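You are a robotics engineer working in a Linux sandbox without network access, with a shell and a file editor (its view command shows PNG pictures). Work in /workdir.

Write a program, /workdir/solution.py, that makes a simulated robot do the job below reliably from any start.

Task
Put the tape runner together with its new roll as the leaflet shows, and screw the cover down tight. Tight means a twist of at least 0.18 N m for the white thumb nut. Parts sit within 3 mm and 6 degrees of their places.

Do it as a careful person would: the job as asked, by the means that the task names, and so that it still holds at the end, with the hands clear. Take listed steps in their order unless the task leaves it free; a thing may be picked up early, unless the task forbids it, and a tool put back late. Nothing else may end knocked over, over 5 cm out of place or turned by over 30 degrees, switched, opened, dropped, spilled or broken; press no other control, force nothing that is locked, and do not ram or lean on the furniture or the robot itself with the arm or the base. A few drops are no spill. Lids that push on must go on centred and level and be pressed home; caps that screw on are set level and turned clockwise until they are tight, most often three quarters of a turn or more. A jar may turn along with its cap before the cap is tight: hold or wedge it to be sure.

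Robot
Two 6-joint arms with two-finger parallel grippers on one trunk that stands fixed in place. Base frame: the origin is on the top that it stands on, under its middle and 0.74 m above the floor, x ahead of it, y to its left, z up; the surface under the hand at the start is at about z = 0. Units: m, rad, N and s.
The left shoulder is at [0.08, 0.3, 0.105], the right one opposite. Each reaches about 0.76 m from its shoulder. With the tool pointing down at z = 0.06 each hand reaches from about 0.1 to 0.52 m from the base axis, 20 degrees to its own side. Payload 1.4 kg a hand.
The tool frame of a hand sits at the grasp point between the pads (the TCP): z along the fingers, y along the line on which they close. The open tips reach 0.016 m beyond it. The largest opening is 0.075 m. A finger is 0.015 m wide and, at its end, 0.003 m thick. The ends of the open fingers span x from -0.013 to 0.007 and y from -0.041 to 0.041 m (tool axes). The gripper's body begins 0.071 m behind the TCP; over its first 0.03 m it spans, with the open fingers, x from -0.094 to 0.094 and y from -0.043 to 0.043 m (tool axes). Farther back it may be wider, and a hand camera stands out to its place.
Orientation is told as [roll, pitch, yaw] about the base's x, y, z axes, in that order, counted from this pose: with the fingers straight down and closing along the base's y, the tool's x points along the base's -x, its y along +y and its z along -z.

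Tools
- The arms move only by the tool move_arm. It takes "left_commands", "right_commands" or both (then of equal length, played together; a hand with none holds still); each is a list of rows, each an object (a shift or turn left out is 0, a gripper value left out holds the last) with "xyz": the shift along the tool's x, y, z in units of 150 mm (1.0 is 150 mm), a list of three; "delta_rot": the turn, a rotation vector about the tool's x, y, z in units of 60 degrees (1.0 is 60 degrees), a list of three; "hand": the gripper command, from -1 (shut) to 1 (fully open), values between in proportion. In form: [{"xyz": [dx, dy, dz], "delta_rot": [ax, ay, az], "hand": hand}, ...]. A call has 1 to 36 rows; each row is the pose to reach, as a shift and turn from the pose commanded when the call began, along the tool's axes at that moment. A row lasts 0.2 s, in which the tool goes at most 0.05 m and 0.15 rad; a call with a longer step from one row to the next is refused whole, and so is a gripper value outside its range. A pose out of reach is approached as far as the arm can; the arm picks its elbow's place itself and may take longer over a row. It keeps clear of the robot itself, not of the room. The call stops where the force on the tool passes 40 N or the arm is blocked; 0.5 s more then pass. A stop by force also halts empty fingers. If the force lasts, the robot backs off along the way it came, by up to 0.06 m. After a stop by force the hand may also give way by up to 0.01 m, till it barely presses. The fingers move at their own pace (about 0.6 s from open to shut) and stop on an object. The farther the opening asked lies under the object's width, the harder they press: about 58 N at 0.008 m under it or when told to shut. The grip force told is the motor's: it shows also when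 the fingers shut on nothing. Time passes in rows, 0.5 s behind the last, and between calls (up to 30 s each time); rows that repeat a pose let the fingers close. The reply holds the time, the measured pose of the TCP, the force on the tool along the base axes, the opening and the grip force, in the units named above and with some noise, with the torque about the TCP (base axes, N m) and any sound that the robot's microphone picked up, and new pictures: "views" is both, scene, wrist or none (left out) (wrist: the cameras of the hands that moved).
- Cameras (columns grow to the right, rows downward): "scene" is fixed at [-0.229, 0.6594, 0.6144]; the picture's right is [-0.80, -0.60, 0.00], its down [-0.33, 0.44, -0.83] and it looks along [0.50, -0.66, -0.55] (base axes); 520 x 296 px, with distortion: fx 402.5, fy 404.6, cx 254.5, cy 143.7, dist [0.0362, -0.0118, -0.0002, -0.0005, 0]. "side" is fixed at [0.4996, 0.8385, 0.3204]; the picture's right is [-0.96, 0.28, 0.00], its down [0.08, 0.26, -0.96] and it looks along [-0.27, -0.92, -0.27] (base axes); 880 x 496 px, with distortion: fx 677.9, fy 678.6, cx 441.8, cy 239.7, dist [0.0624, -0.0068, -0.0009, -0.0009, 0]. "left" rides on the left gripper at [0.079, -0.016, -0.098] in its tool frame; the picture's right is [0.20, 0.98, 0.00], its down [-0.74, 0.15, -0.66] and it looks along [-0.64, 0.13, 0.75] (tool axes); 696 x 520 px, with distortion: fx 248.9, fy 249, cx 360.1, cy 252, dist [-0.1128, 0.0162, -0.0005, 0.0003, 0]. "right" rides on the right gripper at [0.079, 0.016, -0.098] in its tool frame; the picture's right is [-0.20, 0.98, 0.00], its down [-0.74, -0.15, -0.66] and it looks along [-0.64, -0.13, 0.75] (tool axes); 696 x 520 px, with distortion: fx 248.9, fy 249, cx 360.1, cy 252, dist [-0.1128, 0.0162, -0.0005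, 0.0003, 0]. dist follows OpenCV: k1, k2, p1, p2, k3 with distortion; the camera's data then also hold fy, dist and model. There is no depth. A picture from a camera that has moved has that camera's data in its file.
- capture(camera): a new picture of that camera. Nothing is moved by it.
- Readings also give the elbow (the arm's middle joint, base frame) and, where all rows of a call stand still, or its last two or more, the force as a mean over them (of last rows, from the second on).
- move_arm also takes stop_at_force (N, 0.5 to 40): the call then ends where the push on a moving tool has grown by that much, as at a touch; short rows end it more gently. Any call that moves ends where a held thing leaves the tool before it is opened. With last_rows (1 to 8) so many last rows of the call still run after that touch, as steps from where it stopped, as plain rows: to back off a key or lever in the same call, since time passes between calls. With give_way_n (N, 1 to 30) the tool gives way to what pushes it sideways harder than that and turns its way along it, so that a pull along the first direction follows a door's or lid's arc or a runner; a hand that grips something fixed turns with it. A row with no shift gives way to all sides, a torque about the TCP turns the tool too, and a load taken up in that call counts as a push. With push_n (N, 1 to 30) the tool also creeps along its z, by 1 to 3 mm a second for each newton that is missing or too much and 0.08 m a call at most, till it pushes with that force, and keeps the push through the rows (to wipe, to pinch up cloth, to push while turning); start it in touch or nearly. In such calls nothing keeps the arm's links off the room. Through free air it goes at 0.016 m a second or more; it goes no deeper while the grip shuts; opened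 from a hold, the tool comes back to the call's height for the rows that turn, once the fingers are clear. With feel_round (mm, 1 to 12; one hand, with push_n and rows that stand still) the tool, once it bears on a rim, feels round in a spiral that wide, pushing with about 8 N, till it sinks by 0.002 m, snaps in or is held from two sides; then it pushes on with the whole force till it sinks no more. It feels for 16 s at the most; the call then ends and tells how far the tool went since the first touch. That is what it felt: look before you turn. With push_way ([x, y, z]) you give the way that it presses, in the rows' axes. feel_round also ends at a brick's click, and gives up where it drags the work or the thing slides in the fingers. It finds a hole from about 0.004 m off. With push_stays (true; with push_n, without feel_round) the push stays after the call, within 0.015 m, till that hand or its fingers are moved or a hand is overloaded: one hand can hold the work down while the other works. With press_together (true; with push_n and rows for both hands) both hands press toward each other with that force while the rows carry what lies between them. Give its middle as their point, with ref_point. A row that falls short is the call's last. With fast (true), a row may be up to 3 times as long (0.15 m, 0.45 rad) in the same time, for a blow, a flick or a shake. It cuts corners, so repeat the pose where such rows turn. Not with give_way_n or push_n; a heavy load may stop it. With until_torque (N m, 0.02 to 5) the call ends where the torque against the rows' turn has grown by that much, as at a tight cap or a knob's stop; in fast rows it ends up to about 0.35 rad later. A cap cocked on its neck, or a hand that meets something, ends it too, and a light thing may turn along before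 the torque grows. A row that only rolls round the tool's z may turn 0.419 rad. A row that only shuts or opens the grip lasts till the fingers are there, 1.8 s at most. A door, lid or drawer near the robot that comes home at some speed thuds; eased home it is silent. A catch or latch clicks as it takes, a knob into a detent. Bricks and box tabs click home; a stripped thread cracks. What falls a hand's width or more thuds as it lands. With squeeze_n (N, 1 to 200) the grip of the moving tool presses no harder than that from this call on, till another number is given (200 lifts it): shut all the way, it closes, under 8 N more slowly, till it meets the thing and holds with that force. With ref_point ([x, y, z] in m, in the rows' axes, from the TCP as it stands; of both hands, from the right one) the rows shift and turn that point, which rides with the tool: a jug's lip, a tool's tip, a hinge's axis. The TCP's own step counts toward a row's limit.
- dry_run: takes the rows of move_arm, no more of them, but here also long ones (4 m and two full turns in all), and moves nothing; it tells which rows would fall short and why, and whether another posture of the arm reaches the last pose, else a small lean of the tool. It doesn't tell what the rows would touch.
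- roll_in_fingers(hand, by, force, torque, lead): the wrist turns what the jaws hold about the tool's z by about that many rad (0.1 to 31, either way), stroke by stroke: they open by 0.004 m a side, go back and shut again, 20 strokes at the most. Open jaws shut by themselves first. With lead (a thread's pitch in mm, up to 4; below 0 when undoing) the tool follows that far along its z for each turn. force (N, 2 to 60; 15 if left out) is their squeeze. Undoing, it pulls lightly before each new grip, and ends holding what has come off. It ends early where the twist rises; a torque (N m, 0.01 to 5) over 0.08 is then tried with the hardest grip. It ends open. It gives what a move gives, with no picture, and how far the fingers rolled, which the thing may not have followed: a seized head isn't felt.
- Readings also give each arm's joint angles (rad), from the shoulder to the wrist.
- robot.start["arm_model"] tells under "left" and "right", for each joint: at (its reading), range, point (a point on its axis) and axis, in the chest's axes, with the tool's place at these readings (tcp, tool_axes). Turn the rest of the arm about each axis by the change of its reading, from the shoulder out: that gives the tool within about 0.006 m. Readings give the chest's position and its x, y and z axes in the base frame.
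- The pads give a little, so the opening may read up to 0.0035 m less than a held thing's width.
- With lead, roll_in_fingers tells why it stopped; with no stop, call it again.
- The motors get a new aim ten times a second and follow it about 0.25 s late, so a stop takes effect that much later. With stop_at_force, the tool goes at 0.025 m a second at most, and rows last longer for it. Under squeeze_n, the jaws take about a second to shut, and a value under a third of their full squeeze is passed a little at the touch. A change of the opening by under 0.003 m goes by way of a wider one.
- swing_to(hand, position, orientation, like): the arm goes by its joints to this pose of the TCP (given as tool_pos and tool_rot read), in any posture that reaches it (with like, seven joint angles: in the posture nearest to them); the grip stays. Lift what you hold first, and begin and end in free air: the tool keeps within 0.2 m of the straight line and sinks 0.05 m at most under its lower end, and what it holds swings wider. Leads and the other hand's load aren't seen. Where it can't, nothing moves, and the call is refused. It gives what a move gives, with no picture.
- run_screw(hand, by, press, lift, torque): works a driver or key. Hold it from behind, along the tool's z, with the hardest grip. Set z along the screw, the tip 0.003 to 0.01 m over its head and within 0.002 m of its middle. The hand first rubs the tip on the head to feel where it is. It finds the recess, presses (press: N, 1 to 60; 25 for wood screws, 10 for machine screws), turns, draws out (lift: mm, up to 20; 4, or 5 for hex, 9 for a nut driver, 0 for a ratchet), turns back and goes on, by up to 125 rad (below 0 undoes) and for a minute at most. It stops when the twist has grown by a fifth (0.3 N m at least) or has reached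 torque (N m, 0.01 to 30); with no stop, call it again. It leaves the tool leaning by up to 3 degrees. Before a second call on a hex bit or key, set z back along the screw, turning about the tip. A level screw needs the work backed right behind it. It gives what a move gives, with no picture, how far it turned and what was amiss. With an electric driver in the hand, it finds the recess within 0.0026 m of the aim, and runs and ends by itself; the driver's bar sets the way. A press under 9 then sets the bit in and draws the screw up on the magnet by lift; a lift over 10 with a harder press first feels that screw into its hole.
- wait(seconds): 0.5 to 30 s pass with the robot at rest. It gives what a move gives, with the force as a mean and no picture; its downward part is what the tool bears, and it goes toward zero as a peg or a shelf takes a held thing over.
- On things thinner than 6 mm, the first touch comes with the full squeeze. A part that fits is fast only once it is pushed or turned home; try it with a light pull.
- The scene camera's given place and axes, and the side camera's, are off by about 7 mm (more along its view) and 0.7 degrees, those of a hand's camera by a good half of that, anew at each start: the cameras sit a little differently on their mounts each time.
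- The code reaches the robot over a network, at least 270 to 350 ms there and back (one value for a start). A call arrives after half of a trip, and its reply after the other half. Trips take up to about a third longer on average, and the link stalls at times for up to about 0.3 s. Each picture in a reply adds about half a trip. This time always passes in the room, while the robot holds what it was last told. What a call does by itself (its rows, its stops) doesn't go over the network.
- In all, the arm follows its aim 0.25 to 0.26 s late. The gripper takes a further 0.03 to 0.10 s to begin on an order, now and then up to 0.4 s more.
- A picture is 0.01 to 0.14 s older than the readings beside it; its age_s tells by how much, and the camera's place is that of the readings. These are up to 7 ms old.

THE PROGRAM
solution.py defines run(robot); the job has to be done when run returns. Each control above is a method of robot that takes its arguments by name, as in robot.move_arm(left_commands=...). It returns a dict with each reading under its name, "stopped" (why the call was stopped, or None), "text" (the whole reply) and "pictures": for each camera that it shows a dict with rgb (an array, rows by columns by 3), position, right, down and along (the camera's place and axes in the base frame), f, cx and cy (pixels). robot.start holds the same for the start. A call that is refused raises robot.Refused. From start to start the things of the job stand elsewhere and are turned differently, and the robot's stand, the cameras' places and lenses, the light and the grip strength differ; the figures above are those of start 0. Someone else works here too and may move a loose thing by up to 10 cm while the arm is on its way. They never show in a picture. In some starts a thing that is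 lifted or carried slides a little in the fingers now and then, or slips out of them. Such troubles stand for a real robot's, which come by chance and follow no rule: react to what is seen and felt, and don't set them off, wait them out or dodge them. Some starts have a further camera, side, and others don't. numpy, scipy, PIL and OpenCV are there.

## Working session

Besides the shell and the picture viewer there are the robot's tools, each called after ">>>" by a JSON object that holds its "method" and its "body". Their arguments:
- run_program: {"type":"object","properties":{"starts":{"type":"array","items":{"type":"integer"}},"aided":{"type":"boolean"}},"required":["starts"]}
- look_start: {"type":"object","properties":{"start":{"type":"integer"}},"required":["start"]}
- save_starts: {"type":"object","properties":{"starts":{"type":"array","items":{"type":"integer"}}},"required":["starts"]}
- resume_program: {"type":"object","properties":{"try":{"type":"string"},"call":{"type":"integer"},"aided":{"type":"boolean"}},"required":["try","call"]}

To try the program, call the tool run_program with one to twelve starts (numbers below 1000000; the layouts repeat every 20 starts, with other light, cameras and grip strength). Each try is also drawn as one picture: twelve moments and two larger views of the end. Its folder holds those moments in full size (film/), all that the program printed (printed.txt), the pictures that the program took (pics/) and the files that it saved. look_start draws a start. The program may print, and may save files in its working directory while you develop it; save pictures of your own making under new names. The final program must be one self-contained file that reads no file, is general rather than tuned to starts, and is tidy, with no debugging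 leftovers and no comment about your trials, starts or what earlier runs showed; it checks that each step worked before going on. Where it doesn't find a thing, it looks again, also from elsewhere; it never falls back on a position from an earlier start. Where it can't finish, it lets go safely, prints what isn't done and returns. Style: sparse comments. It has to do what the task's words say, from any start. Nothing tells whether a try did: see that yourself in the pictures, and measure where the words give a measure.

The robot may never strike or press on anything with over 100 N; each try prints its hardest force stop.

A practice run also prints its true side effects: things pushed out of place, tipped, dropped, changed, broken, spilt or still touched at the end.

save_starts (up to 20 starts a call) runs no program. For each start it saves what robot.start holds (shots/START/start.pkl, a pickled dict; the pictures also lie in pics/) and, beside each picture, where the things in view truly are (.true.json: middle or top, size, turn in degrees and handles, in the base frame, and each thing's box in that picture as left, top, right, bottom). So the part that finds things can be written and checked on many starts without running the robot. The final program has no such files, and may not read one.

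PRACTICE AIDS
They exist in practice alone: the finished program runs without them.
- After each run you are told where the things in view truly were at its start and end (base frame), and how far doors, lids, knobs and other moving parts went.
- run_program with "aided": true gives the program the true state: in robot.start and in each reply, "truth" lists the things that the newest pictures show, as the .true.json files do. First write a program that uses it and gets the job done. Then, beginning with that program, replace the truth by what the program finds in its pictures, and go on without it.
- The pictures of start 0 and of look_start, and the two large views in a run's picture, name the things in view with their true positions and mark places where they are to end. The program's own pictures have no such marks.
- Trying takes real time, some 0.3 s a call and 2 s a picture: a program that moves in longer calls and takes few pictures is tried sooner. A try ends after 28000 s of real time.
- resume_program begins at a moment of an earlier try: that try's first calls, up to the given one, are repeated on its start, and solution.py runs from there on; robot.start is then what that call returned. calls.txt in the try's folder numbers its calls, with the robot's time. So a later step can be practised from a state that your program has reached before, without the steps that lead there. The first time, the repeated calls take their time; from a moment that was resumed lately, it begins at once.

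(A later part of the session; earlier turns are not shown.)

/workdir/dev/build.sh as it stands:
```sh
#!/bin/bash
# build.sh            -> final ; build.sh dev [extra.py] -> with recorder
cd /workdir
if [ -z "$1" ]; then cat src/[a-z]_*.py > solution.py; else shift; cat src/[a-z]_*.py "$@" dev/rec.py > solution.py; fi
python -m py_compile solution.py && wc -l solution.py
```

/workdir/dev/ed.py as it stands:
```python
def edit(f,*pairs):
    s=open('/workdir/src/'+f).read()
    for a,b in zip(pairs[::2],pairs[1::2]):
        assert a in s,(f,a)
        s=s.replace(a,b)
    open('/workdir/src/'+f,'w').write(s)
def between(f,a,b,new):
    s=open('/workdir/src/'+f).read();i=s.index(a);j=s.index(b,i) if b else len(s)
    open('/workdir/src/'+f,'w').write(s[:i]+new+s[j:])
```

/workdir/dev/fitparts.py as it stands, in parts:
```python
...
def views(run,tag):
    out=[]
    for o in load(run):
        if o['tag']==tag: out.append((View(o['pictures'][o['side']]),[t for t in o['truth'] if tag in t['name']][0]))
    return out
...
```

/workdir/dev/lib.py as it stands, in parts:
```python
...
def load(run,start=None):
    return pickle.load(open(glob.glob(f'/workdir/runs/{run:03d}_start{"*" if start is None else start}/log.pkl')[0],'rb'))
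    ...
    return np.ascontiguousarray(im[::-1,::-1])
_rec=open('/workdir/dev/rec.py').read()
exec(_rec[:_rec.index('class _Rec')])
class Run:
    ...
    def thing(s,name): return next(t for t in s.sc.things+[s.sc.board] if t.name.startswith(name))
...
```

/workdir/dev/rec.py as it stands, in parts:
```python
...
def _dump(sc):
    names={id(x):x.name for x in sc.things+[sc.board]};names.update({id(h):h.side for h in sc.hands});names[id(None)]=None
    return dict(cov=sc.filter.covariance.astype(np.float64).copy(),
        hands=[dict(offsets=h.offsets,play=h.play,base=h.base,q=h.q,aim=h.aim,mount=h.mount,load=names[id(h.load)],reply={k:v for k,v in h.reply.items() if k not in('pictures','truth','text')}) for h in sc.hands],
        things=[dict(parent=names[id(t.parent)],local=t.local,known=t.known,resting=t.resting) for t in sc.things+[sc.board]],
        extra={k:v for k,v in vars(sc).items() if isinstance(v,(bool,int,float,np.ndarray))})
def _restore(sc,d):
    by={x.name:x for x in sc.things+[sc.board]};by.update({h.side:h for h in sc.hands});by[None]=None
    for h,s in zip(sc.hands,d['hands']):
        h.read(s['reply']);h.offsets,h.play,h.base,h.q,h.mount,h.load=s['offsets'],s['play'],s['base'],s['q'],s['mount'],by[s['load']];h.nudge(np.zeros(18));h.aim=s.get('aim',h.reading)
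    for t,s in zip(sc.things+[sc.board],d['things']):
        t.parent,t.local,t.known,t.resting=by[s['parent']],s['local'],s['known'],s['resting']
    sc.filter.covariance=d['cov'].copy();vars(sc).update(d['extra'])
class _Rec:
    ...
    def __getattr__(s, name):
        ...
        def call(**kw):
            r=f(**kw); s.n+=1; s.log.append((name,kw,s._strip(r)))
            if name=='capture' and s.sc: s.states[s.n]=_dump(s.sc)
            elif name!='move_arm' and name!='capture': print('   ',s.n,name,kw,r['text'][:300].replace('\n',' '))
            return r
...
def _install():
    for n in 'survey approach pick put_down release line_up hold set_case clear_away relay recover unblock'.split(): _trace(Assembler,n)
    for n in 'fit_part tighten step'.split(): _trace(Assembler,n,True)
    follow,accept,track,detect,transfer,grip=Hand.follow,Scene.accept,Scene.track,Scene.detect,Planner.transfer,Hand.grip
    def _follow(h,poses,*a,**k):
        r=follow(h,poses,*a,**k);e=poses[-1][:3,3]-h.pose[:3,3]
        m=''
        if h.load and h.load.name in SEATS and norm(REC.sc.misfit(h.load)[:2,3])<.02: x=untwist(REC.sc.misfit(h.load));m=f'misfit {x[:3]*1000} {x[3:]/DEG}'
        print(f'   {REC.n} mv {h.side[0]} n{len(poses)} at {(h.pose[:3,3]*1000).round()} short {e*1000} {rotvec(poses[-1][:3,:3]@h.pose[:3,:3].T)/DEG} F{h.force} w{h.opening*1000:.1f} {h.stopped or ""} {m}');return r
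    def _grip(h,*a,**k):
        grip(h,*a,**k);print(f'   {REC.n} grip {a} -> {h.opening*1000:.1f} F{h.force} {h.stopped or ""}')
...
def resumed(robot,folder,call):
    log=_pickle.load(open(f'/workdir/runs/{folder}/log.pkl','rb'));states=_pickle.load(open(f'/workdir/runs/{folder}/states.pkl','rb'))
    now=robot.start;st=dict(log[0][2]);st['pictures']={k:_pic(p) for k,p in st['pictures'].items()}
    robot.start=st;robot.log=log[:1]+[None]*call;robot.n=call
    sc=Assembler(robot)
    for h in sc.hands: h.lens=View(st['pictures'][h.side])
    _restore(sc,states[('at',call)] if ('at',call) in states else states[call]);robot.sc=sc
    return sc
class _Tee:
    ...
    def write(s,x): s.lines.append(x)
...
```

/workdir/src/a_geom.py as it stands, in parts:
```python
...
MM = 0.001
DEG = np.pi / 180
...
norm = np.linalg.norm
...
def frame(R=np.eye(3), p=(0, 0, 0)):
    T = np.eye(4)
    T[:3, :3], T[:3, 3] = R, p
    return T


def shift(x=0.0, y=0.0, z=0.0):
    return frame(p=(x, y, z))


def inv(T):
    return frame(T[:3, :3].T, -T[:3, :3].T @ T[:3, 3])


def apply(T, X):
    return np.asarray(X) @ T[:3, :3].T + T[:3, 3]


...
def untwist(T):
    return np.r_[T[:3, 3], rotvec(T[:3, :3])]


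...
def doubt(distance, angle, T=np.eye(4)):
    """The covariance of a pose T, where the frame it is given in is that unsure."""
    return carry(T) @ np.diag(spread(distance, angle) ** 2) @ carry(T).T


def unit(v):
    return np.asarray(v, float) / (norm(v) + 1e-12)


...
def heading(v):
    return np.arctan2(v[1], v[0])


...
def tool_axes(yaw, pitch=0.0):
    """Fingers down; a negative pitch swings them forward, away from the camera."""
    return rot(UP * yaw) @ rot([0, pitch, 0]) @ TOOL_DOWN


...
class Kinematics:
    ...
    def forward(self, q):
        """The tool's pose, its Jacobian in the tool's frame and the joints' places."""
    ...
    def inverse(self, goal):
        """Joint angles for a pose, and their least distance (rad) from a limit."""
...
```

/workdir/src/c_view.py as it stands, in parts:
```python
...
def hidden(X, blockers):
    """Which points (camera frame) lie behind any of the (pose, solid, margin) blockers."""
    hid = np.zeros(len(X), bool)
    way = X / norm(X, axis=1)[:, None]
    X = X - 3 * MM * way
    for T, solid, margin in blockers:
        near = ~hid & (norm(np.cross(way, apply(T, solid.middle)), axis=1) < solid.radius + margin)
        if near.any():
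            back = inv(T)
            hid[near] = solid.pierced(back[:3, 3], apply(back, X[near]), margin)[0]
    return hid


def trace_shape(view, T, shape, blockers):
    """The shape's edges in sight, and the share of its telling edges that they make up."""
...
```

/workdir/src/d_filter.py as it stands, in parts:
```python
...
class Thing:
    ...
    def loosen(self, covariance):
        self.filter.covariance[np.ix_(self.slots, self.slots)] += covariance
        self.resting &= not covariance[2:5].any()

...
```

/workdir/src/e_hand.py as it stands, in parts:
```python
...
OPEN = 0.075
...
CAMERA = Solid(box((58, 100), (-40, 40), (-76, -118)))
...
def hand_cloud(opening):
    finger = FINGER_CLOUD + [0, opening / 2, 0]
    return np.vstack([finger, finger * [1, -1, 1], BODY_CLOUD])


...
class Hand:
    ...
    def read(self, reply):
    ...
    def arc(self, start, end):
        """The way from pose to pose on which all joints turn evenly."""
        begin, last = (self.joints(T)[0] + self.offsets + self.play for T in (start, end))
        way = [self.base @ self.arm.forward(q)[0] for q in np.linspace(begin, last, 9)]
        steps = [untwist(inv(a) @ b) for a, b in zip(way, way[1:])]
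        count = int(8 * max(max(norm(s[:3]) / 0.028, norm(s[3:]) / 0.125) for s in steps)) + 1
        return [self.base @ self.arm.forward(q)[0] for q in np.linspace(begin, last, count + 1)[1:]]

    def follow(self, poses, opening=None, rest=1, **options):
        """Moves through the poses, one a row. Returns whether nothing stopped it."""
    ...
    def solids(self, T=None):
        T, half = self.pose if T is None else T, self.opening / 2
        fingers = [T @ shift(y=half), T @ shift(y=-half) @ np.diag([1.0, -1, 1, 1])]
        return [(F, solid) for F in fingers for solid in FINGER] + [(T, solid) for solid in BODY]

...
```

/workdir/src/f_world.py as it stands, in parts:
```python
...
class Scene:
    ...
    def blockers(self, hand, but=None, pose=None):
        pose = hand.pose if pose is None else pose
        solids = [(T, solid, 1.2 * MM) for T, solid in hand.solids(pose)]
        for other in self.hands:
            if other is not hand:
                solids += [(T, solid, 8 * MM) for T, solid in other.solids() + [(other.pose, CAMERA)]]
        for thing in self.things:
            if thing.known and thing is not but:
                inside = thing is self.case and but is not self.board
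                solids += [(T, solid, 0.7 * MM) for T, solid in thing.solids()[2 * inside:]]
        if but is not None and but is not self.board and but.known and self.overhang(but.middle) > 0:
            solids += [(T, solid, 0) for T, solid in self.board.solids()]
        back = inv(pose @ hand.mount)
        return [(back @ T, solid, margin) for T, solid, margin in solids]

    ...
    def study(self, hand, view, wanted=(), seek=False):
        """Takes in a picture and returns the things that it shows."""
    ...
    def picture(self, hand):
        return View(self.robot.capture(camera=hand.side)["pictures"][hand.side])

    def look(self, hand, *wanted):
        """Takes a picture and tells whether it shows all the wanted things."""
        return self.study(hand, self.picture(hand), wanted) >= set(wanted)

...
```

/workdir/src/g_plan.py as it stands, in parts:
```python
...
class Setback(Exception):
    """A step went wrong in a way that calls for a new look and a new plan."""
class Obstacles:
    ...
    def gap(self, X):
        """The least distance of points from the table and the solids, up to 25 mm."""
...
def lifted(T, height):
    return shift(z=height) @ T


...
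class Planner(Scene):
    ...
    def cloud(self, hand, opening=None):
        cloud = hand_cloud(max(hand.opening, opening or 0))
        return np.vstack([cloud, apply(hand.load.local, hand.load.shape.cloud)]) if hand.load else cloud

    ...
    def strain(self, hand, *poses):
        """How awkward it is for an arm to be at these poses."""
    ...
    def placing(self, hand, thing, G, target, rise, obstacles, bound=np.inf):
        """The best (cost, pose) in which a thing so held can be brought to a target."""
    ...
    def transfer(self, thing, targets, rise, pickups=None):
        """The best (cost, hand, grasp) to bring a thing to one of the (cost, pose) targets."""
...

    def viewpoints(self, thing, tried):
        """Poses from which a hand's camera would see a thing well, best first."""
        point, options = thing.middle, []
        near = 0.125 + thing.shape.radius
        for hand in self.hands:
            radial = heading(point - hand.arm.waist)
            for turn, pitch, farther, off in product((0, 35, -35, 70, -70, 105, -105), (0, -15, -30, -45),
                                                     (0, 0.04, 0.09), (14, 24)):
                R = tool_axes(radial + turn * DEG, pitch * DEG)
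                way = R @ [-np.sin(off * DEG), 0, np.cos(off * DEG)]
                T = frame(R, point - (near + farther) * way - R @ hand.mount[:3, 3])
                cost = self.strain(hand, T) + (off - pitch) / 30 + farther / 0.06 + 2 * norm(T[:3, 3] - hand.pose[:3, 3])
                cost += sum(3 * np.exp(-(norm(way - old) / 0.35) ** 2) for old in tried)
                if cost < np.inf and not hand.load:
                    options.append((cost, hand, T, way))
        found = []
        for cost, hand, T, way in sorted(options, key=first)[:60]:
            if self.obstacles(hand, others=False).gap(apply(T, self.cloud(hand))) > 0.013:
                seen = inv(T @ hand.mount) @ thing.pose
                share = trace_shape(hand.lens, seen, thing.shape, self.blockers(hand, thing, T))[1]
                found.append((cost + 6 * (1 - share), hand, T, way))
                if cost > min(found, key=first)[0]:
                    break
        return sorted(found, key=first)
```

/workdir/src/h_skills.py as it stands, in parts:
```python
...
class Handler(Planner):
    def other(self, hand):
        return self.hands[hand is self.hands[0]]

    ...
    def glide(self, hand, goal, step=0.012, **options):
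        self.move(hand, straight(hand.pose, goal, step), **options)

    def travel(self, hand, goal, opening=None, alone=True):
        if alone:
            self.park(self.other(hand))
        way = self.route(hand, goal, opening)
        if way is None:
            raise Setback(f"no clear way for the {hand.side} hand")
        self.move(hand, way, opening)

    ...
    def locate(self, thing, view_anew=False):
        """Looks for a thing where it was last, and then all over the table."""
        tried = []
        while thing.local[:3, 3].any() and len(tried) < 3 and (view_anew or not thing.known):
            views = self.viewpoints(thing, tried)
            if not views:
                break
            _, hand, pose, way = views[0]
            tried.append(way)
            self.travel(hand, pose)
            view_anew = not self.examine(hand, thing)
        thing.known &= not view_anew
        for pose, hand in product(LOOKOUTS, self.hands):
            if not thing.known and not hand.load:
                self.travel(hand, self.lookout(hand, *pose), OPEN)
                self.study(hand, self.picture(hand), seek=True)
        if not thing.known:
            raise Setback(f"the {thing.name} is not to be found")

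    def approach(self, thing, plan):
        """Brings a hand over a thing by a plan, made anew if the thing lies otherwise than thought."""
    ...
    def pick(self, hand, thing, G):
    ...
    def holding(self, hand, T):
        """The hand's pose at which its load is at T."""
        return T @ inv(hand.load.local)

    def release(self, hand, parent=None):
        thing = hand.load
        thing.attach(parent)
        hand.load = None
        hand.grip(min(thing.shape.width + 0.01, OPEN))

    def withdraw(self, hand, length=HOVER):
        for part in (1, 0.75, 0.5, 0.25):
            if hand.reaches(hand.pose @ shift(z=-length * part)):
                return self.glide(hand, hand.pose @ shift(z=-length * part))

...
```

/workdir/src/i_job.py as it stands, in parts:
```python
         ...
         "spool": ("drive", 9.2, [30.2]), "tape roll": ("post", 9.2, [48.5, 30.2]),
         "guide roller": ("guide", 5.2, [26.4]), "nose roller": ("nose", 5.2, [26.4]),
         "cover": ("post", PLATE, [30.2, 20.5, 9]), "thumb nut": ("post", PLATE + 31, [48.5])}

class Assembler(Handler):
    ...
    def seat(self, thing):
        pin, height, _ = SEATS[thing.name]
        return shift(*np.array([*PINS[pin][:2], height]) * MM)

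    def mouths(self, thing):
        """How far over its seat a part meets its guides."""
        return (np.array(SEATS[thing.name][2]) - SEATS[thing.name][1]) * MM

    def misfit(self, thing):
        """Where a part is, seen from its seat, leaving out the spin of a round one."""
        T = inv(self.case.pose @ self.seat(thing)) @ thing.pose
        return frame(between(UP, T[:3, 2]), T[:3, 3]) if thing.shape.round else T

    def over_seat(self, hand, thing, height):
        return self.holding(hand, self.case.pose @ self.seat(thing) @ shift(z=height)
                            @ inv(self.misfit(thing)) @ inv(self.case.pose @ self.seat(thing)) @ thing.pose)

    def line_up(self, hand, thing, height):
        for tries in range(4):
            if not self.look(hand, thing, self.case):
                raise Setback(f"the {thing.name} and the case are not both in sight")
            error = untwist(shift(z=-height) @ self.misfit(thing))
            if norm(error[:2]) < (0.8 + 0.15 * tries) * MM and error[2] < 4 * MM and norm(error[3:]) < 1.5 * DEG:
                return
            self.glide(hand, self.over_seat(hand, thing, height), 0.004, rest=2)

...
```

View /tmp/a.png

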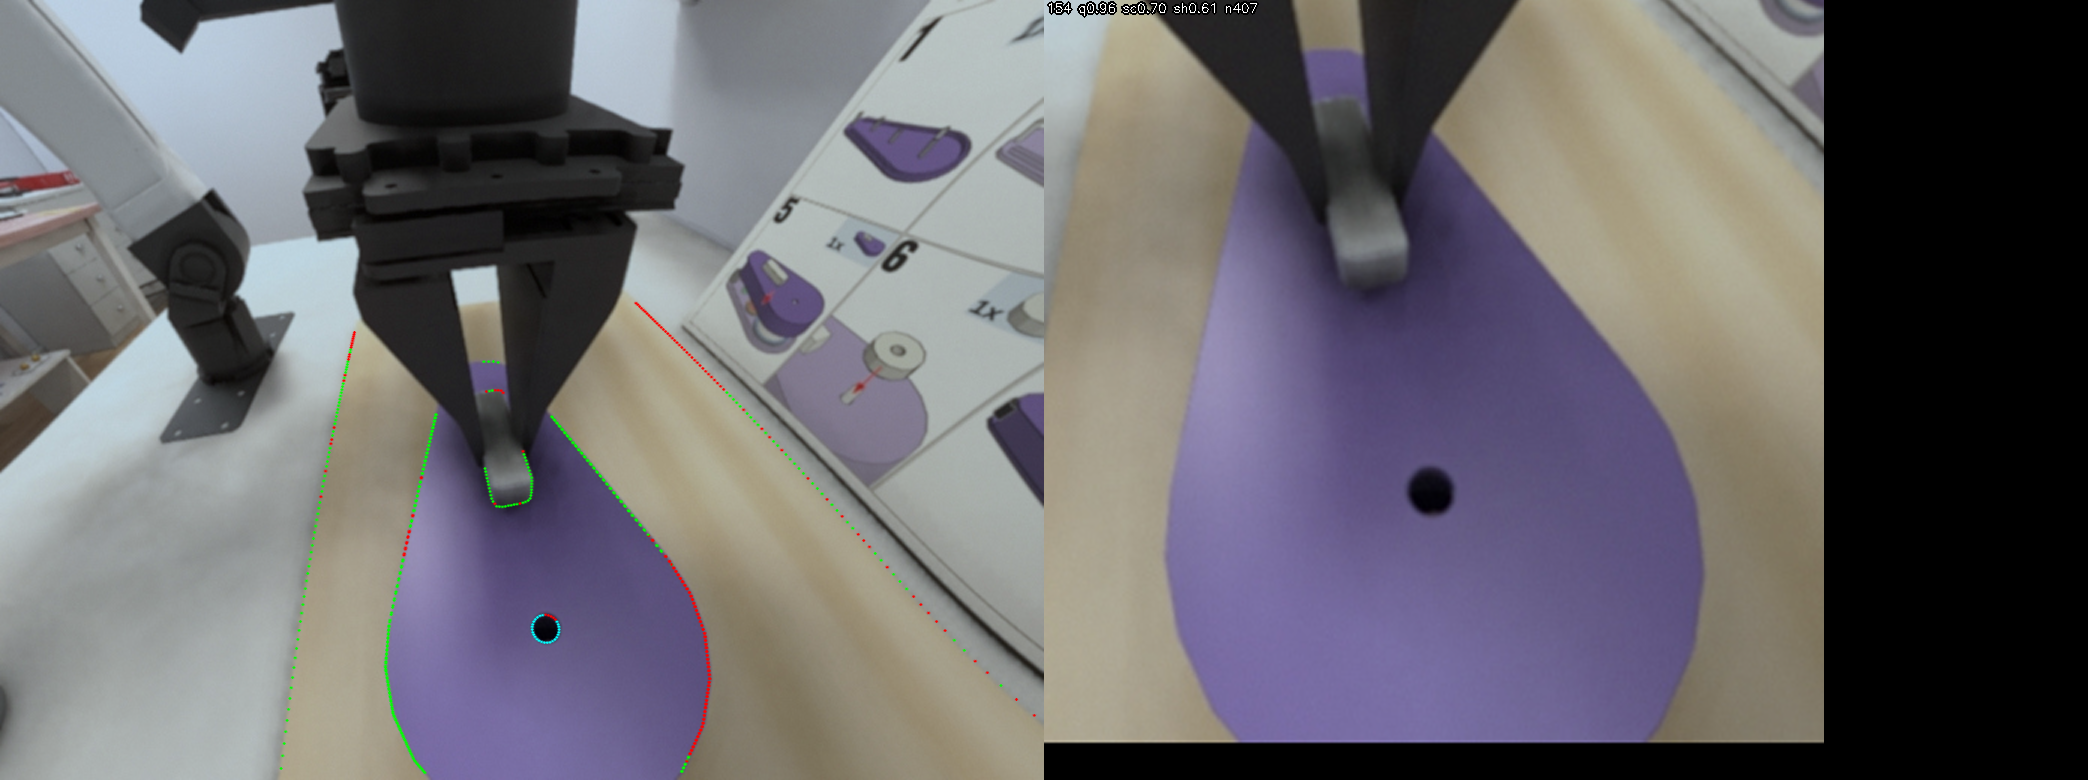

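```bash
cd /workdir; python - <<'E'
import sys; sys.path.insert(0,'/workdir/dev')
from ed import *
between('g_plan.py','    def viewpoints(',None,'''    def viewpoint(self, thing, tried=(), slant=0.0):
        """The best (hand, pose, line of sight) from which a free hand sees a thing at that slant."""
        point, options = thing.middle, []
        busy = any(hand.load for hand in self.hands)
        for hand in self.hands:
            radial = heading(point - hand.arm.waist)
            for turn, pitch, farther, ahead, aside in product(
                    (0, 35, -35, 70, -70, 105, -105), (0, -15, -30, -45), (0, 0.04, 0.09),
                    (0.25, 0.45), (0, 0.6, -0.6)) if not hand.load else ():
                R = tool_axes(radial + turn * DEG, pitch * DEG)
                way = R @ unit([-ahead, aside, 1])
                T = frame(R, point - (0.125 + thing.shape.radius + farther) * way - R @ hand.mount[:3, 3])
                cost = abs(np.arccos(-way[2]) - slant) / 0.5 + farther / 0.06 + abs(aside) / 2
                cost += 2 * norm(T[:3, 3] - hand.pose[:3, 3])
                cost += sum(3 * np.exp(-(norm(way - old) / 0.35) ** 2) for old in tried)
                options.append((cost, hand, T, way))
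        obstacles = {hand: self.obstacles(hand, others=busy) for hand in self.hands}
        best = (np.inf, None, None, None)
        for cost, hand, T, way in sorted(options, key=first):
            if cost < best[0]:
                cost += self.strain(hand, T)
            if cost < best[0] and obstacles[hand].gap(apply(T, self.cloud(hand))) > (0.022 if busy else 0.014):
                seen = inv(T @ hand.mount) @ thing.pose
                share = trace_shape(hand.lens, seen, thing.shape, self.blockers(hand, thing, T))[1]
                best = min(best, (cost + 6 * (1 - share), hand, T, way), key=first)
        return best[1:]
''')
edit('h_skills.py','''            views = self.viewpoints(thing, tried)
            if not views:
                break
            _, hand, pose, way = views[0]
''','''            hand, pose, way = self.viewpoint(thing, tried)
            if hand is None:
                break
''')
edit('c_view.py','''    """Which points (camera frame) lie behind any of the (pose, solid, margin) blockers."""''',
'''    """Which points (camera frame) lie behind any of the (pose, solid, margin) blockers.

    A blocker with a margin below zero hides what is in front of it too.
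    """''','solid.radius + margin)','solid.radius + abs(margin))','margin)[0]\n    return hid','abs(margin))[int(margin < 0)]\n    return hid')
edit('f_world.py','''        if but is not None and but is not self.board and''','''        if but is self.cover and self.case.known:
            solids += [(T, solid, -1.5 * MM) for T, solid in self.case.solids()[:2]]
        if but is not None and but is not self.board and''')
between('i_job.py','    def line_up(',None,'''    def sight(self, hand, thing):
        """Measures a held part against the case. The cover hides it from its own hand."""
        if thing is self.cover:
            return self.look(hand, thing) and self.case in self.study(
                self.other(hand), self.picture(self.other(hand)), [thing, self.case])
        return self.look(hand, thing, self.case)

    def line_up(self, hand, thing, height):
        for tries in range(4):
            if not self.sight(hand, thing):
                raise Setback(f"the {thing.name} and the case are not both in sight")
            error = untwist(shift(z=-height) @ self.misfit(thing))
            if norm(error[:2]) < (0.8 + 0.15 * tries) * MM and error[2] < 4 * MM and norm(error[3:]) < 1.5 * DEG:
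                return
            self.glide(hand, self.over_seat(hand, thing, height), 0.004, rest=2)

    def lower(self, hand, thing, height):
        self.glide(hand, self.over_seat(hand, thing, height), 0.002, rest=2)
        return self.misfit(thing)[2, 3] < height + 3 * MM

    def thread(self, hand, thing):
        for mouth in self.mouths(thing):
            for _ in range(4):
                self.line_up(hand, thing, mouth + 3 * MM)
                if self.lower(hand, thing, max(mouth - 7 * MM, 0)):
                    break
                self.glide(hand, self.over_seat(hand, thing, mouth + 4 * MM), 0.004)
            else:
                raise Setback(f"the {thing.name} does not go on")
        self.sight(hand, thing)
        self.lower(hand, thing, 0)

    def rise(self, thing):
        return self.mouths(thing)[0] + 0.009

    def fetch(self, thing):
        plan = self.approach(thing, lambda: self.transfer(
            thing, [(0, self.case.pose @ self.seat(thing))], self.rise(thing)))
        if plan is None:
            raise Setback(f"no way to bring the {thing.name} to its seat")
        self.pick(plan[0], thing, plan[1])

    def present(self, hand, thing):
        """Brings a held part over its seat."""
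        self.locate(self.case)
        _, target = self.placing(hand, thing, inv(thing.local), self.case.pose @ self.seat(thing),
                                 self.rise(thing), self.obstacles(hand, others=False))
        if target is None:
            raise Setback(f"the {thing.name} cannot reach its seat")
        self.travel(hand, self.holding(hand, lifted(target, self.rise(thing))))
        if thing is self.cover:
            watcher, pose, _ = self.viewpoint(self.case, slant=50 * DEG)
            self.travel(watcher, pose, OPEN, alone=False)

    def fit_part(self, thing):
        if thing.parent not in self.hands:
            self.fetch(thing)
        hand = thing.parent
        self.present(hand, thing)
        self.thread(hand, thing)
        self.release(hand, self.case)
        thing.loosen(doubt([0.7 * MM, 0.7 * MM, 3 * MM], [0.03, 0.03, 0.01]))
        self.withdraw(hand)
        self.look(hand, thing, self.case)
''')
edit('i_job.py','"guide", 5.2','"guide", 4.6','"nose", 5.2','"nose", 4.6','[30.2, 20.5, 9]','[20.5, 9]','return self.mouths(thing)[0] + 0.009','return max(self.mouths(thing)[0], 0.025) + 0.008')
s=open('/workdir/dev/rec.py').read()
s=s.replace("if name=='capture' and s.sc: s.states[s.n]=_dump(s.sc)\n            elif","if name=='capture' and s.sc: s.states[s.n]=_dump(s.sc)\n            if")
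s=s.replace("for n in 'fit_part tighten step'.split()","for n in 'fit_part present tighten step'.split()")
open('/workdir/dev/rec.py','w').write(s)
E
cat > dev/x6.py <<'E'
def run(robot):
    sc=resumed(robot,'011_start0',154)
    sc.fit_part(sc.cover)
    sc.look(sc.hands[0],sc.cover)
E
dev/build.sh dev dev/x6.py
```

```text
1749 solution.py
```

>>> {"method": "resume_program", "body": {"try": "011_start0", "call": 154, "aided": true}}

```text
start 0: the program ran to its end; ended at 280 s after 2 calls; force stops 0; side effects: runner cover is still touched; picture: runs/012_start0/film.png
truly, at the start (base frame, m): tape runner case middle [0.28, 0.048, 0.033], turned -90.0 degrees; large drive wheel middle [0.424, 0.046, 0.021], turned -133.0 degrees; small drive wheel middle [0.459, 0.333, 0.021], turned -79.0 degrees; new tape roll middle [0.21, 0.296, 0.016], turned 146.0 degrees; red winding spool middle [0.384, 0.203, 0.016], turned -56.0 degrees; black nose roller middle [0.195, -0.03, 0.018], turned 76.0 degrees; green guide roller middle [0.16, -0.185, 0.01], turned -94.0 degrees; tape runner cover middle [0.366, -0.196, 0.031], turned -122.0 degrees; white thumb nut middle [0.229, -0.09, 0.015], turned 99.0 degrees; runner project board middle [0.32, 0.04, 0.004], turned -90.0 degrees; leaflet middle [0.586, 0.045, 0.133], turned -90.0 degrees
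truly, at the end (base frame, m): tape runner case middle [0.28, 0.049, 0.033], turned -90.0 degrees; large drive wheel middle [0.28, 0.005, 0.026], turned -119.0 degrees; small drive wheel middle [0.28, 0.056, 0.026], turned -64.0 degrees; new tape roll middle [0.28, 0.004, 0.026], turned 130.0 degrees; red winding spool middle [0.28, 0.056, 0.026], turned -102.0 degrees; black nose roller middle [0.28, 0.13, 0.023], turned 77.0 degrees; green guide roller middle [0.285, 0.095, 0.023], turned -20.0 degrees; tape runner cover middle [0.28, 0.049, 0.066], turned -90.0 degrees; white thumb nut middle [0.229, -0.09, 0.015], turned 99.0 degrees; runner project board middle [0.32, 0.04, 0.004], turned -90.0 degrees; leaflet middle [0.586, 0.045, 0.133], turned -90.0 degrees
Traceback (most recent call last):
<run_path>.Setback: the left hand was stopped: stopped in row 14 (left hand): the arm was blocked (arm near the other arm); the commanded pose is now the measur
calls 156 pics 0 cpu 1
```

```bash
cd /workdir; cat runs/012_*/trace.txt | cut -c1-170
```

```text
#154 fit_part cover
#154 present right cover
   155 mv r n9 at [278.  64.  96.] short [ 0.2 -0.   1.1] [ 0.  -0.2 -0.1] F[1.7 3.2 0.5] w13.2  misfit [-0.   0.3 31.9] [0.2 0.  0.1]
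   156 mv l n17 at [327. 256. 201.] short [ 35.2 -49.4 -21.7] [ -1.3  -3.2 -16.3] F[ 0.9 -1.4  1. ] w75.0 stopped in row 14 (left hand): the arm was blocked (arm near the
Traceback (most recent call last):
  File "solution.py", line 1744, in run
    try: _run(rec)
         ~~~~^^^^^
  File "solution.py", line 1640, in run
    sc.fit_part(sc.cover)
    ~~~~~~~~~~~^^^^^^^^^^
  File "solution.py", line 1691, in g
    print(f'#{REC.n} {name}',*map(_fmt,a));return f(self,*a,**k)
                                                  ~^^^^^^^^^^^^^
  File "solution.py", line 1632, in fit_part
    self.present(hand, thing)
    ~~~~~~~~~~~~^^^^^^^^^^^^^
  File "solution.py", line 1691, in g
    print(f'#{REC.n} {name}',*map(_fmt,a));return f(self,*a,**k)
                                                  ~^^^^^^^^^^^^^
  File "solution.py", line 1626, in present
    self.travel(watcher, pose, OPEN, alone=False)
    ~~~~~~~~~~~^^^^^^^^^^^^^^^^^^^^^^^^^^^^^^^^^^
  File "solution.py", line 1427, in travel
    self.move(hand, way, opening)
    ~~~~~~~~~^^^^^^^^^^^^^^^^^^^^
  File "solution.py", line 1414, in move
    raise Setback(f"the {hand.side} hand was stopped: {hand.stopped}")
<run_path>.Setback: the left hand was stopped: stopped in row 14 (left hand): the arm was blocked (arm near the other arm); the commanded pose is now the measured one
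```

View /workdir/runs/012_start0/film.png

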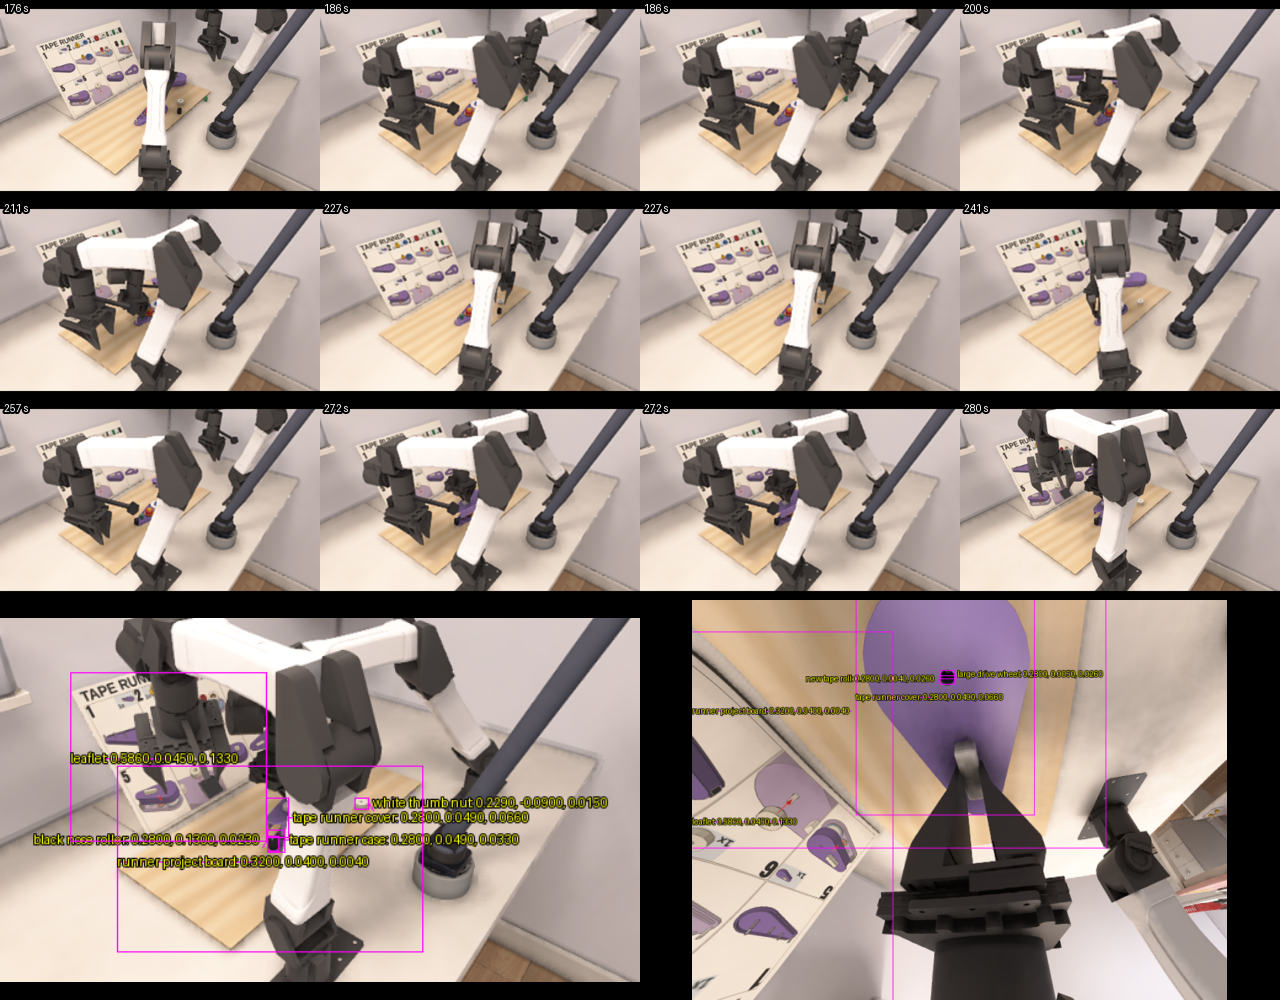

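```bash
cd /workdir/dev; python - <<'E'
from lib import *
np.set_printoptions(precision=3,suppress=True,linewidth=200)
r=Run(12);rep=r.log[156][2];print(rep['text'])
sc=r.sc;_restore(sc,r.states[('at',154)])
for h in sc.hands: h.read(rep)
L,R=sc.hands
print(apply(L.base,L.places),'\n',apply(R.base,R.places));print(L.pose,R.pose)
print(Obstacles(R.solids()+[(R.pose,CAMERA)]).solids[0].radius)
a=apply(L.pose,hand_cloud(.075));b=apply(R.pose,hand_cloud(.013));d=norm(a[:,None]-b,axis=2);i,j=np.unravel_index(d.argmin(),d.shape);print(d.min(),hand_cloud(.075)[i],hand_cloud(.013)[j])
E
```

```text
t: 279.5
left_tool_pos: [0.3292, 0.2566, 0.2016]
left_tool_rot: [-0.011, -0.471, -0.554]
left_wrist_force: [0.9, -1.4, 1.0]
left_torque: [-0.03, 0.04, -0.03]
left_grip_width: 0.075
left_gripper_force: 0.1
left_joint angles: [0.096, -0.197, 0.0, 1.714, 1.201, 1.36, -0.415]
left_elbow: [0.028, 0.3026, 0.3635]
right_tool_pos: [0.2745, 0.0734, 0.0974]
right_tool_rot: [0.014, -0.187, 1.543]
right_wrist_force: [0.5, 0.0, 0.3]
right_torque: [0.03, 0.02, 0.0]
right_grip_width: 0.0132
right_gripper_force: 57.9
right_joint angles: [1.058, 0.653, 0.0, 1.051, 1.279, 1.471, -0.478]
right_elbow: [0.1477, -0.1414, 0.3155]
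left joints allow a turn about the tool's z of: [0.175, -2.618]
chest position: [0.0, -0.0, 0.1048]
chest axes: [[1.0, 0.0, 0.0], [0.0, 1.0, 0.0], [0.0, 0.0, 1.0]]
stops so far: 1
stopped in row 14 (left hand): the arm was blocked (arm near the other arm); the commanded pose is now the measured oneTraceback (most recent call last):
  File "<stdin>", line 4, in <module>
NameError: name '_restore' is not defined
```

```bash
cd /workdir/dev; echo "restore=_restore" >> lib.py; python - <<'E'
from lib import *
np.set_printoptions(precision=3,suppress=True,linewidth=200)
r=Run(12);rep=r.log[156][2]
sc=r.sc;restore(sc,r.states[('at',154)])
for h in sc.hands: h.read(rep)
L,R=sc.hands
print(apply(L.base,L.places),'\n',apply(R.base,R.places))
a=apply(L.pose,hand_cloud(.075));b=apply(R.pose,hand_cloud(.013));d=norm(a[:,None]-b,axis=2);i,j=np.unravel_index(d.argmin(),d.shape);print(d.min(),hand_cloud(.075)[i],hand_cloud(.013)[j])
E
cat > x7.py <<'E'
def run(robot):
    sc=resumed(robot,'012_start0',154)
    L,R=sc.hands
    for h in sc.hands: h.read(robot._r.start);h.aim=h.reading
    for d in (0.0,0.02,0.05,0.1):
        T=shift(y=-d)@L.reading;s=untwist(inv(L.reading)@T)
        r=robot._r.dry_run(left_commands=[{"xyz":(s[:3]/.15).tolist()}]);print(d,{k:v for k,v in r.items() if k!='pictures'} if d==.1 else r['text'])
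E
cd ..; dev/build.sh dev dev/x7.py
```

```text
[[0.063 0.301 0.062]
 [0.082 0.3   0.104]
 [0.029 0.303 0.362]
 [0.269 0.281 0.437]
 [0.335 0.275 0.385]
 [0.312 0.269 0.338]] 
 [[ 0.065 -0.301  0.063]
 [ 0.075 -0.284  0.104]
 [ 0.152 -0.142  0.313]
 [ 0.274  0.077  0.34 ]
 [ 0.298  0.119  0.271]
 [ 0.279  0.089  0.231]]
0.05991928276097275 [-0.04  -0.05  -0.022] [-0.097 -0.047 -0.112]
1752 solution.py
```

>>> {"method": "resume_program", "body": {"try": "012_start0", "call": 156, "aided": true}}

```text
start 0: the program ran to its end; ended at 281 s after 4 calls; force stops 0; side effects: runner cover is still touched; picture: runs/013_start0/film.png
truly, at the start (base frame, m): tape runner case middle [0.28, 0.048, 0.033], turned -90.0 degrees; large drive wheel middle [0.424, 0.046, 0.021], turned -133.0 degrees; small drive wheel middle [0.459, 0.333, 0.021], turned -79.0 degrees; new tape roll middle [0.21, 0.296, 0.016], turned 146.0 degrees; red winding spool middle [0.384, 0.203, 0.016], turned -56.0 degrees; black nose roller middle [0.195, -0.03, 0.018], turned 76.0 degrees; green guide roller middle [0.16, -0.185, 0.01], turned -94.0 degrees; tape runner cover middle [0.366, -0.196, 0.031], turned -122.0 degrees; white thumb nut middle [0.229, -0.09, 0.015], turned 99.0 degrees; runner project board middle [0.32, 0.04, 0.004], turned -90.0 degrees; leaflet middle [0.586, 0.045, 0.133], turned -90.0 degrees
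truly, at the end (base frame, m): tape runner case middle [0.28, 0.049, 0.033], turned -90.0 degrees; large drive wheel middle [0.28, 0.005, 0.026], turned -119.0 degrees; small drive wheel middle [0.28, 0.056, 0.026], turned -64.0 degrees; new tape roll middle [0.28, 0.004, 0.026], turned 130.0 degrees; red winding spool middle [0.28, 0.056, 0.026], turned -102.0 degrees; black nose roller middle [0.28, 0.13, 0.023], turned 77.0 degrees; green guide roller middle [0.285, 0.095, 0.023], turned -20.0 degrees; tape runner cover middle [0.28, 0.049, 0.066], turned -90.0 degrees; white thumb nut middle [0.229, -0.09, 0.015], turned 99.0 degrees; runner project board middle [0.32, 0.04, 0.004], turned -90.0 degrees; leaflet middle [0.586, 0.045, 0.133], turned -90.0 degrees
0.0 every row is in reach
0.02 left hand would fall short: row 1 (row 1: the arm would meet the other arm; short by 0.004 m and 0.0 rad; no clear posture reaches the last pose from here;
0.05 left hand would fall short: row 1 (row 1: the arm would meet the other arm; short by 0.033 m and 0.0 rad; no clear posture reaches the last pose from here)
0.1 {'stopped': None, 'text': 'left hand would fall short: row 1 (row 1: the arm would meet the other arm; short by 0.083 m and 0.0 rad; no clear posture reache
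calls 154 pics 0 cpu 0
```

```bash
cd /workdir; cat runs/013_*/trace.txt | cut -c1-700
```

```text
0.0 every row is in reach
0.02 left hand would fall short: row 1 (row 1: the arm would meet the other arm; short by 0.004 m and 0.0 rad; no clear posture reaches the last pose from here; it does with the tool turned by [-0.192, 0.122, -0.122] rad about the base axes)
0.05 left hand would fall short: row 1 (row 1: the arm would meet the other arm; short by 0.033 m and 0.0 rad; no clear posture reaches the last pose from here)
0.1 {'stopped': None, 'text': 'left hand would fall short: row 1 (row 1: the arm would meet the other arm; short by 0.083 m and 0.0 rad; no clear posture reaches the last pose from here)', 'left hand would fall short': 'row 1 (row 1: the arm would meet the other arm; short by 0.083 m and 0.0 rad; no clear posture reaches the last pose from here)', 'truth': [{'name': 'tape runner case', 'centre': [0.28, 0.049, 0.033], 'size': [0.175, 0.088, 0.049], 'yaw': -90.0, 'tilt': 0, 'foot_top_z': [0.008, 0.057]}, {'name': 'large drive wheel', 'centre': [0.28, 0.005, 0.026], 'size': [0.064, 0.064, 0.025], 'yaw': -119.0, 'tilt': 0, 'foot_top_z': [0.013, 0.038]}, {'name': 'small drive wheel', 'centre': [0
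```

```bash
cd /workdir; cat > dev/x7.py <<'E'
def run(robot):
    import re
    sc=resumed(robot,'012_start0',154)
    L,R=sc.hands
    for h in sc.hands: h.read(robot._r.start);h.aim=h.reading
    L.follow(L.arc(L.pose,frame(tool_axes(15*DEG),(.2,.34,.14))))
    rng=np.random.default_rng(0);out=[]
    row=lambda T:(lambda s:{"xyz":(s[:3]/.15).tolist(),"delta_rot":(s[3:]/(60*DEG)).tolist()})(untwist(inv(L.aim)@T))
    while len(out)<90:
        Rr=tool_axes(rng.uniform(-130,20)*DEG,rng.uniform(-50,0)*DEG);b=R.reading[:3,3]*[1,1,0]+[rng.uniform(-.06,.06),0,rng.uniform(.02,.12)]
        az=rng.uniform(50,130)*DEG;a=b+.26*np.array([np.cos(az),np.sin(az),0]);A,B=frame(Rr,a),frame(Rr,b)
        if min(L.arm.inverse(T)[1] for T in (A,frame(Rr,(a+b)/2),frame(Rr,.2*a+.8*b)))<.1: continue
        r=robot._r.dry_run(left_commands=[row(A),row(B)]);out.append((A,B,r['text']))
    _pickle.dump((out,R.reading,R.opening),open('probe.pkl','wb'))
    for o in out[:8]: print(' ',o[2])
E
dev/build.sh dev dev/x7.py
```

```text
1760 solution.py
```

>>> {"method": "resume_program", "body": {"try": "012_start0", "call": 156}}

```text
start 0: the program ran to its end; ended at 311 s after 91 calls; force stops 0; side effects: runner cover is still touched; picture: runs/014_start0/film.png
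truly, at the start (base frame, m): tape runner case middle [0.28, 0.048, 0.033], turned -90.0 degrees; large drive wheel middle [0.424, 0.046, 0.021], turned -133.0 degrees; small drive wheel middle [0.459, 0.333, 0.021], turned -79.0 degrees; new tape roll middle [0.21, 0.296, 0.016], turned 146.0 degrees; red winding spool middle [0.384, 0.203, 0.016], turned -56.0 degrees; black nose roller middle [0.195, -0.03, 0.018], turned 76.0 degrees; green guide roller middle [0.16, -0.185, 0.01], turned -94.0 degrees; tape runner cover middle [0.366, -0.196, 0.031], turned -122.0 degrees; white thumb nut middle [0.229, -0.09, 0.015], turned 99.0 degrees; runner project board middle [0.32, 0.04, 0.004], turned -90.0 degrees; leaflet middle [0.586, 0.045, 0.133], turned -90.0 degrees
truly, at the end (base frame, m): tape runner case middle [0.28, 0.049, 0.033], turned -90.0 degrees; large drive wheel middle [0.28, 0.005, 0.026], turned -119.0 degrees; small drive wheel middle [0.28, 0.056, 0.026], turned -64.0 degrees; new tape roll middle [0.28, 0.004, 0.026], turned 130.0 degrees; red winding spool middle [0.28, 0.056, 0.026], turned -102.0 degrees; black nose roller middle [0.28, 0.13, 0.023], turned 77.0 degrees; green guide roller middle [0.285, 0.095, 0.023], turned -20.0 degrees; tape runner cover middle [0.28, 0.049, 0.066], turned -90.0 degrees; runner project board middle [0.32, 0.04, 0.004], turned -90.0 degrees; leaflet middle [0.586, 0.045, 0.133], turned -90.0 degrees

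calls 155 pics 0 cpu 0
```

```bash
cd /workdir/dev; cat > arms.py <<'E'
from lib import *
import re
np.set_printoptions(precision=0,suppress=True,linewidth=200)
out,TR,w=pickle.load(open(glob.glob('/workdir/runs/014_*/probe.pkl')[0],'rb'))
r=Run(12);L,R=r.sc.hands
def balls(h,T,w):
    p=h.arm.forward(h.arm.inverse(T)[0])[2];w*=500
    loc=[(-43,0,-131,35),(-43,0,-170,35),(79,0,-98,25),(35,0,-125,15)]+[(x,y,-85,28) for x in(-72,-43,-12) for y in(-20,20)]+[(x,s*(w+y),z,r) for s in(-1,1) for x,y,z,r in((-40,10,-48,20),(-12,10,-45,20),(-12,4,-15,15),(-2,2,8,8))]
    loc=np.array(loc)*MM
    return np.vstack([np.linspace(p[2],p[3],7),p[4],apply(T,loc[:,:3])]),np.r_[[.035]*7,.045,loc[:,3]],['fore']*7+['motor','roll','roll','cam','stalk']+['body']*6+['fing','fing','fmid','tip']*2
res=[]
for A,B,t in out:
    m=re.search(r'row 2: the arm would meet the other arm; short by ([\d.]+) m and ([\d.]+)',t)
    if not m or 'row 1' in t: print(t[:150]);continue
    T=B.copy();T[:3,3]+=unit(A[:3,3]-B[:3,3])*float(m[1])
    a,ra,na=balls(L,T,.075);b,rb,nb=balls(R,TR,w);d=norm(a[:,None]-b,axis=2)-ra[:,None]-rb;i,j=np.unravel_index(d.argmin(),d.shape)
    res.append((round(d.min()*1000),na[i],nb[j],m[2]))
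print(sorted(res))
E
python arms.py
```

```text
left hand would fall short: row 1, 2 (row 1: the arm would meet the robot's body; short by 0.041 m and 0.157 rad; no clear posture reaches the last po
left hand would fall short: row 1, 2 (row 1: the arm would meet the robot's body; short by 0.084 m and 0.646 rad; no clear posture reaches the last po
left hand would fall short: row 2 (row 2: the arm would meet the robot's body; short by 0.235 m and 0.0 rad; no clear posture reaches the last pose fr
left hand would fall short: row 1, 2 (row 1: the arm would meet the robot's body; short by 0.081 m and 0.471 rad; no clear posture reaches the last po
left hand would fall short: row 1, 2 (row 1: the arm would meet the robot's body; short by 0.01 m and 0.14 rad; no clear posture reaches the last pose
left hand would fall short: row 1, 2 (row 1: the arm would meet the robot's body; short by 0.08 m and 0.803 rad; no clear posture reaches the last pos
left hand would fall short: row 1, 2 (row 1: the arm would meet the robot's body; short by 0.052 m and 0.506 rad; no clear posture reaches the last po
left hand would fall short: row 1, 2 (row 1: the arm would meet the robot's body; short by 0.066 m and 0.785 rad; no clear posture reaches the last po
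left hand would fall short: row 1, 2 (row 1: the arm would meet the robot's body; short by 0.042 m and 0.401 rad; another posture of the arm reaches t
left hand would fall short: row 1, 2 (row 1: the arm would meet the robot's body; short by 0.083 m and 1.117 rad; no clear posture reaches the last po
left hand would fall short: row 1, 2 (row 1: the arm would meet the robot's body; short by 0.027 m and 0.262 rad; no clear posture reaches the last po
left hand would fall short: row 1, 2 (row 1: the arm would meet the robot's body; short by 0.059 m and 0.506 rad; no clear posture reaches the last po
left hand would fall short: row 1, 2 (row 1: the arm would meet the robot's body; short by 0.046 m and 0.279 rad; no clear posture reaches the last po
left hand would fall short: row 2 (row 2: the arm would meet the robot's body; short by 0.235 m and 0.0 rad; no clear posture reaches the last pose fr
left hand would fall short: row 1, 2 (row 1: the arm would meet the robot's body; short by 0.016 m and 0.122 rad; no clear posture reaches the last po
left hand would fall short: row 2 (row 2: the arm would meet the robot's body; short by 0.208 m and 0.0 rad; another posture of the arm reaches the la
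left hand would fall short: row 1, 2 (row 1: the arm would meet the robot's body; short by 0.013 m and 0.209 rad; no clear posture reaches the last po
left hand would fall short: row 1, 2 (row 1: the arm would meet the robot's body; short by 0.022 m and 0.279 rad; no clear posture reaches the last po
left hand would fall short: row 1, 2 (row 1: the arm would meet the robot's body; short by 0.072 m and 0.593 rad; no clear posture reaches the last po
left hand would fall short: row 2 (row 2: the arm would meet the robot's body; short by 0.214 m and 0.0 rad; no clear posture reaches the last pose fr
left hand would fall short: row 1, 2 (row 1: the arm would meet the robot's body; short by 0.033 m and 0.332 rad; no clear posture reaches the last po
left hand would fall short: row 2 (row 2: the arm would meet the robot's body; short by 0.257 m and 0.0 rad; no clear posture reaches the last pose fr
[(-33, 'fing', 'body', '0.0'), (-28, 'body', 'body', '0.0'), (-26, 'body', 'body', '0.0'), (-25, 'body', 'body', '0.0'), (-25, 'body', 'body', '0.0'), (-22, 'body', 'body', '0.0'), (-20, 'body', 'body', '0.0'), (-19, 'fing', 'body', '0.0'), (-13, 'motor', 'body', '0.0'), (-12, 'fing', 'body', '0.0'), (-11, 'body', 'body', '0.0'), (-11, 'body', 'body', '0.0'), (-9, 'body', 'body', '0.0'), (-8, 'body', 'body', '0.0'), (-8, 'body', 'body', '0.0'), (-8, 'motor', 'body', '0.0'), (-7, 'body', 'body', '0.0'), (-6, 'body', 'body', '0.0'), (-6, 'motor', 'body', '0.0'), (-4, 'body', 'body', '0.0'), (-3, 'body', 'body', '0.0'), (-2, 'body', 'body', '0.0'), (-2, 'body', 'body', '0.0'), (-1, 'body', 'body', '0.0'), (0, 'body', 'body', '0.0'), (0, 'fing', 'body', '0.0'), (0, 'motor', 'motor', '0.0'), (1, 'motor', 'body', '0.0'), (1, 'motor', 'motor', '0.0'), (2, 'body', 'body', '0.0'), (4, 'fing',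 'body', '0.0'), (6, 'body', 'body', '0.0'), (6, 'motor', 'body', '0.0'), (7, 'motor', 'body', '0.0'), (9, 'body', 'body', '0.0'), (9, 'body', 'body', '0.0'), (9, 'fing', 'body', '0.0'), (9, 'fore', 'motor', '0.0'), (9, 'motor', 'body', '0.0'), (9, 'motor', 'motor', '0.0'), (10, 'motor', 'body', '0.0'), (10, 'motor', 'body', '0.0'), (10, 'motor', 'motor', '0.0'), (10, 'motor', 'motor', '0.0'), (11, 'motor', 'motor', '0.0'), (12, 'motor', 'motor', '0.0'), (13, 'motor', 'body', '0.0'), (13, 'motor', 'body', '0.0'), (13, 'stalk', 'body', '0.0'), (14, 'body', 'body', '0.0'), (17, 'body', 'body', '0.0'), (18, 'body', 'body', '0.0'), (18, 'body', 'body', '0.0'), (18, 'body', 'body', '0.0'), (18, 'body', 'body', '0.0'), (18, 'motor', 'motor', '0.0'), (18, 'motor', 'motor', '0.0'), (19, 'motor', 'motor', '0.0'), (19, 'motor', 'motor', '0.0'), (21, 'motor', 'motor', '0.0'), (22, 'fing', 'body', '0.0'), (23, 'body', 'body', '0.0'), (24, 'motor', 'body', '0.0'), (26, 'fore', 'motor', '0.0'), (28, 'fore', 'motor', '0.0'), (28, 'motor', 'motor', '0.0'), (30, 'body', 'body', '0.0'), (30, 'fore', 'motor', '0.0')]
```

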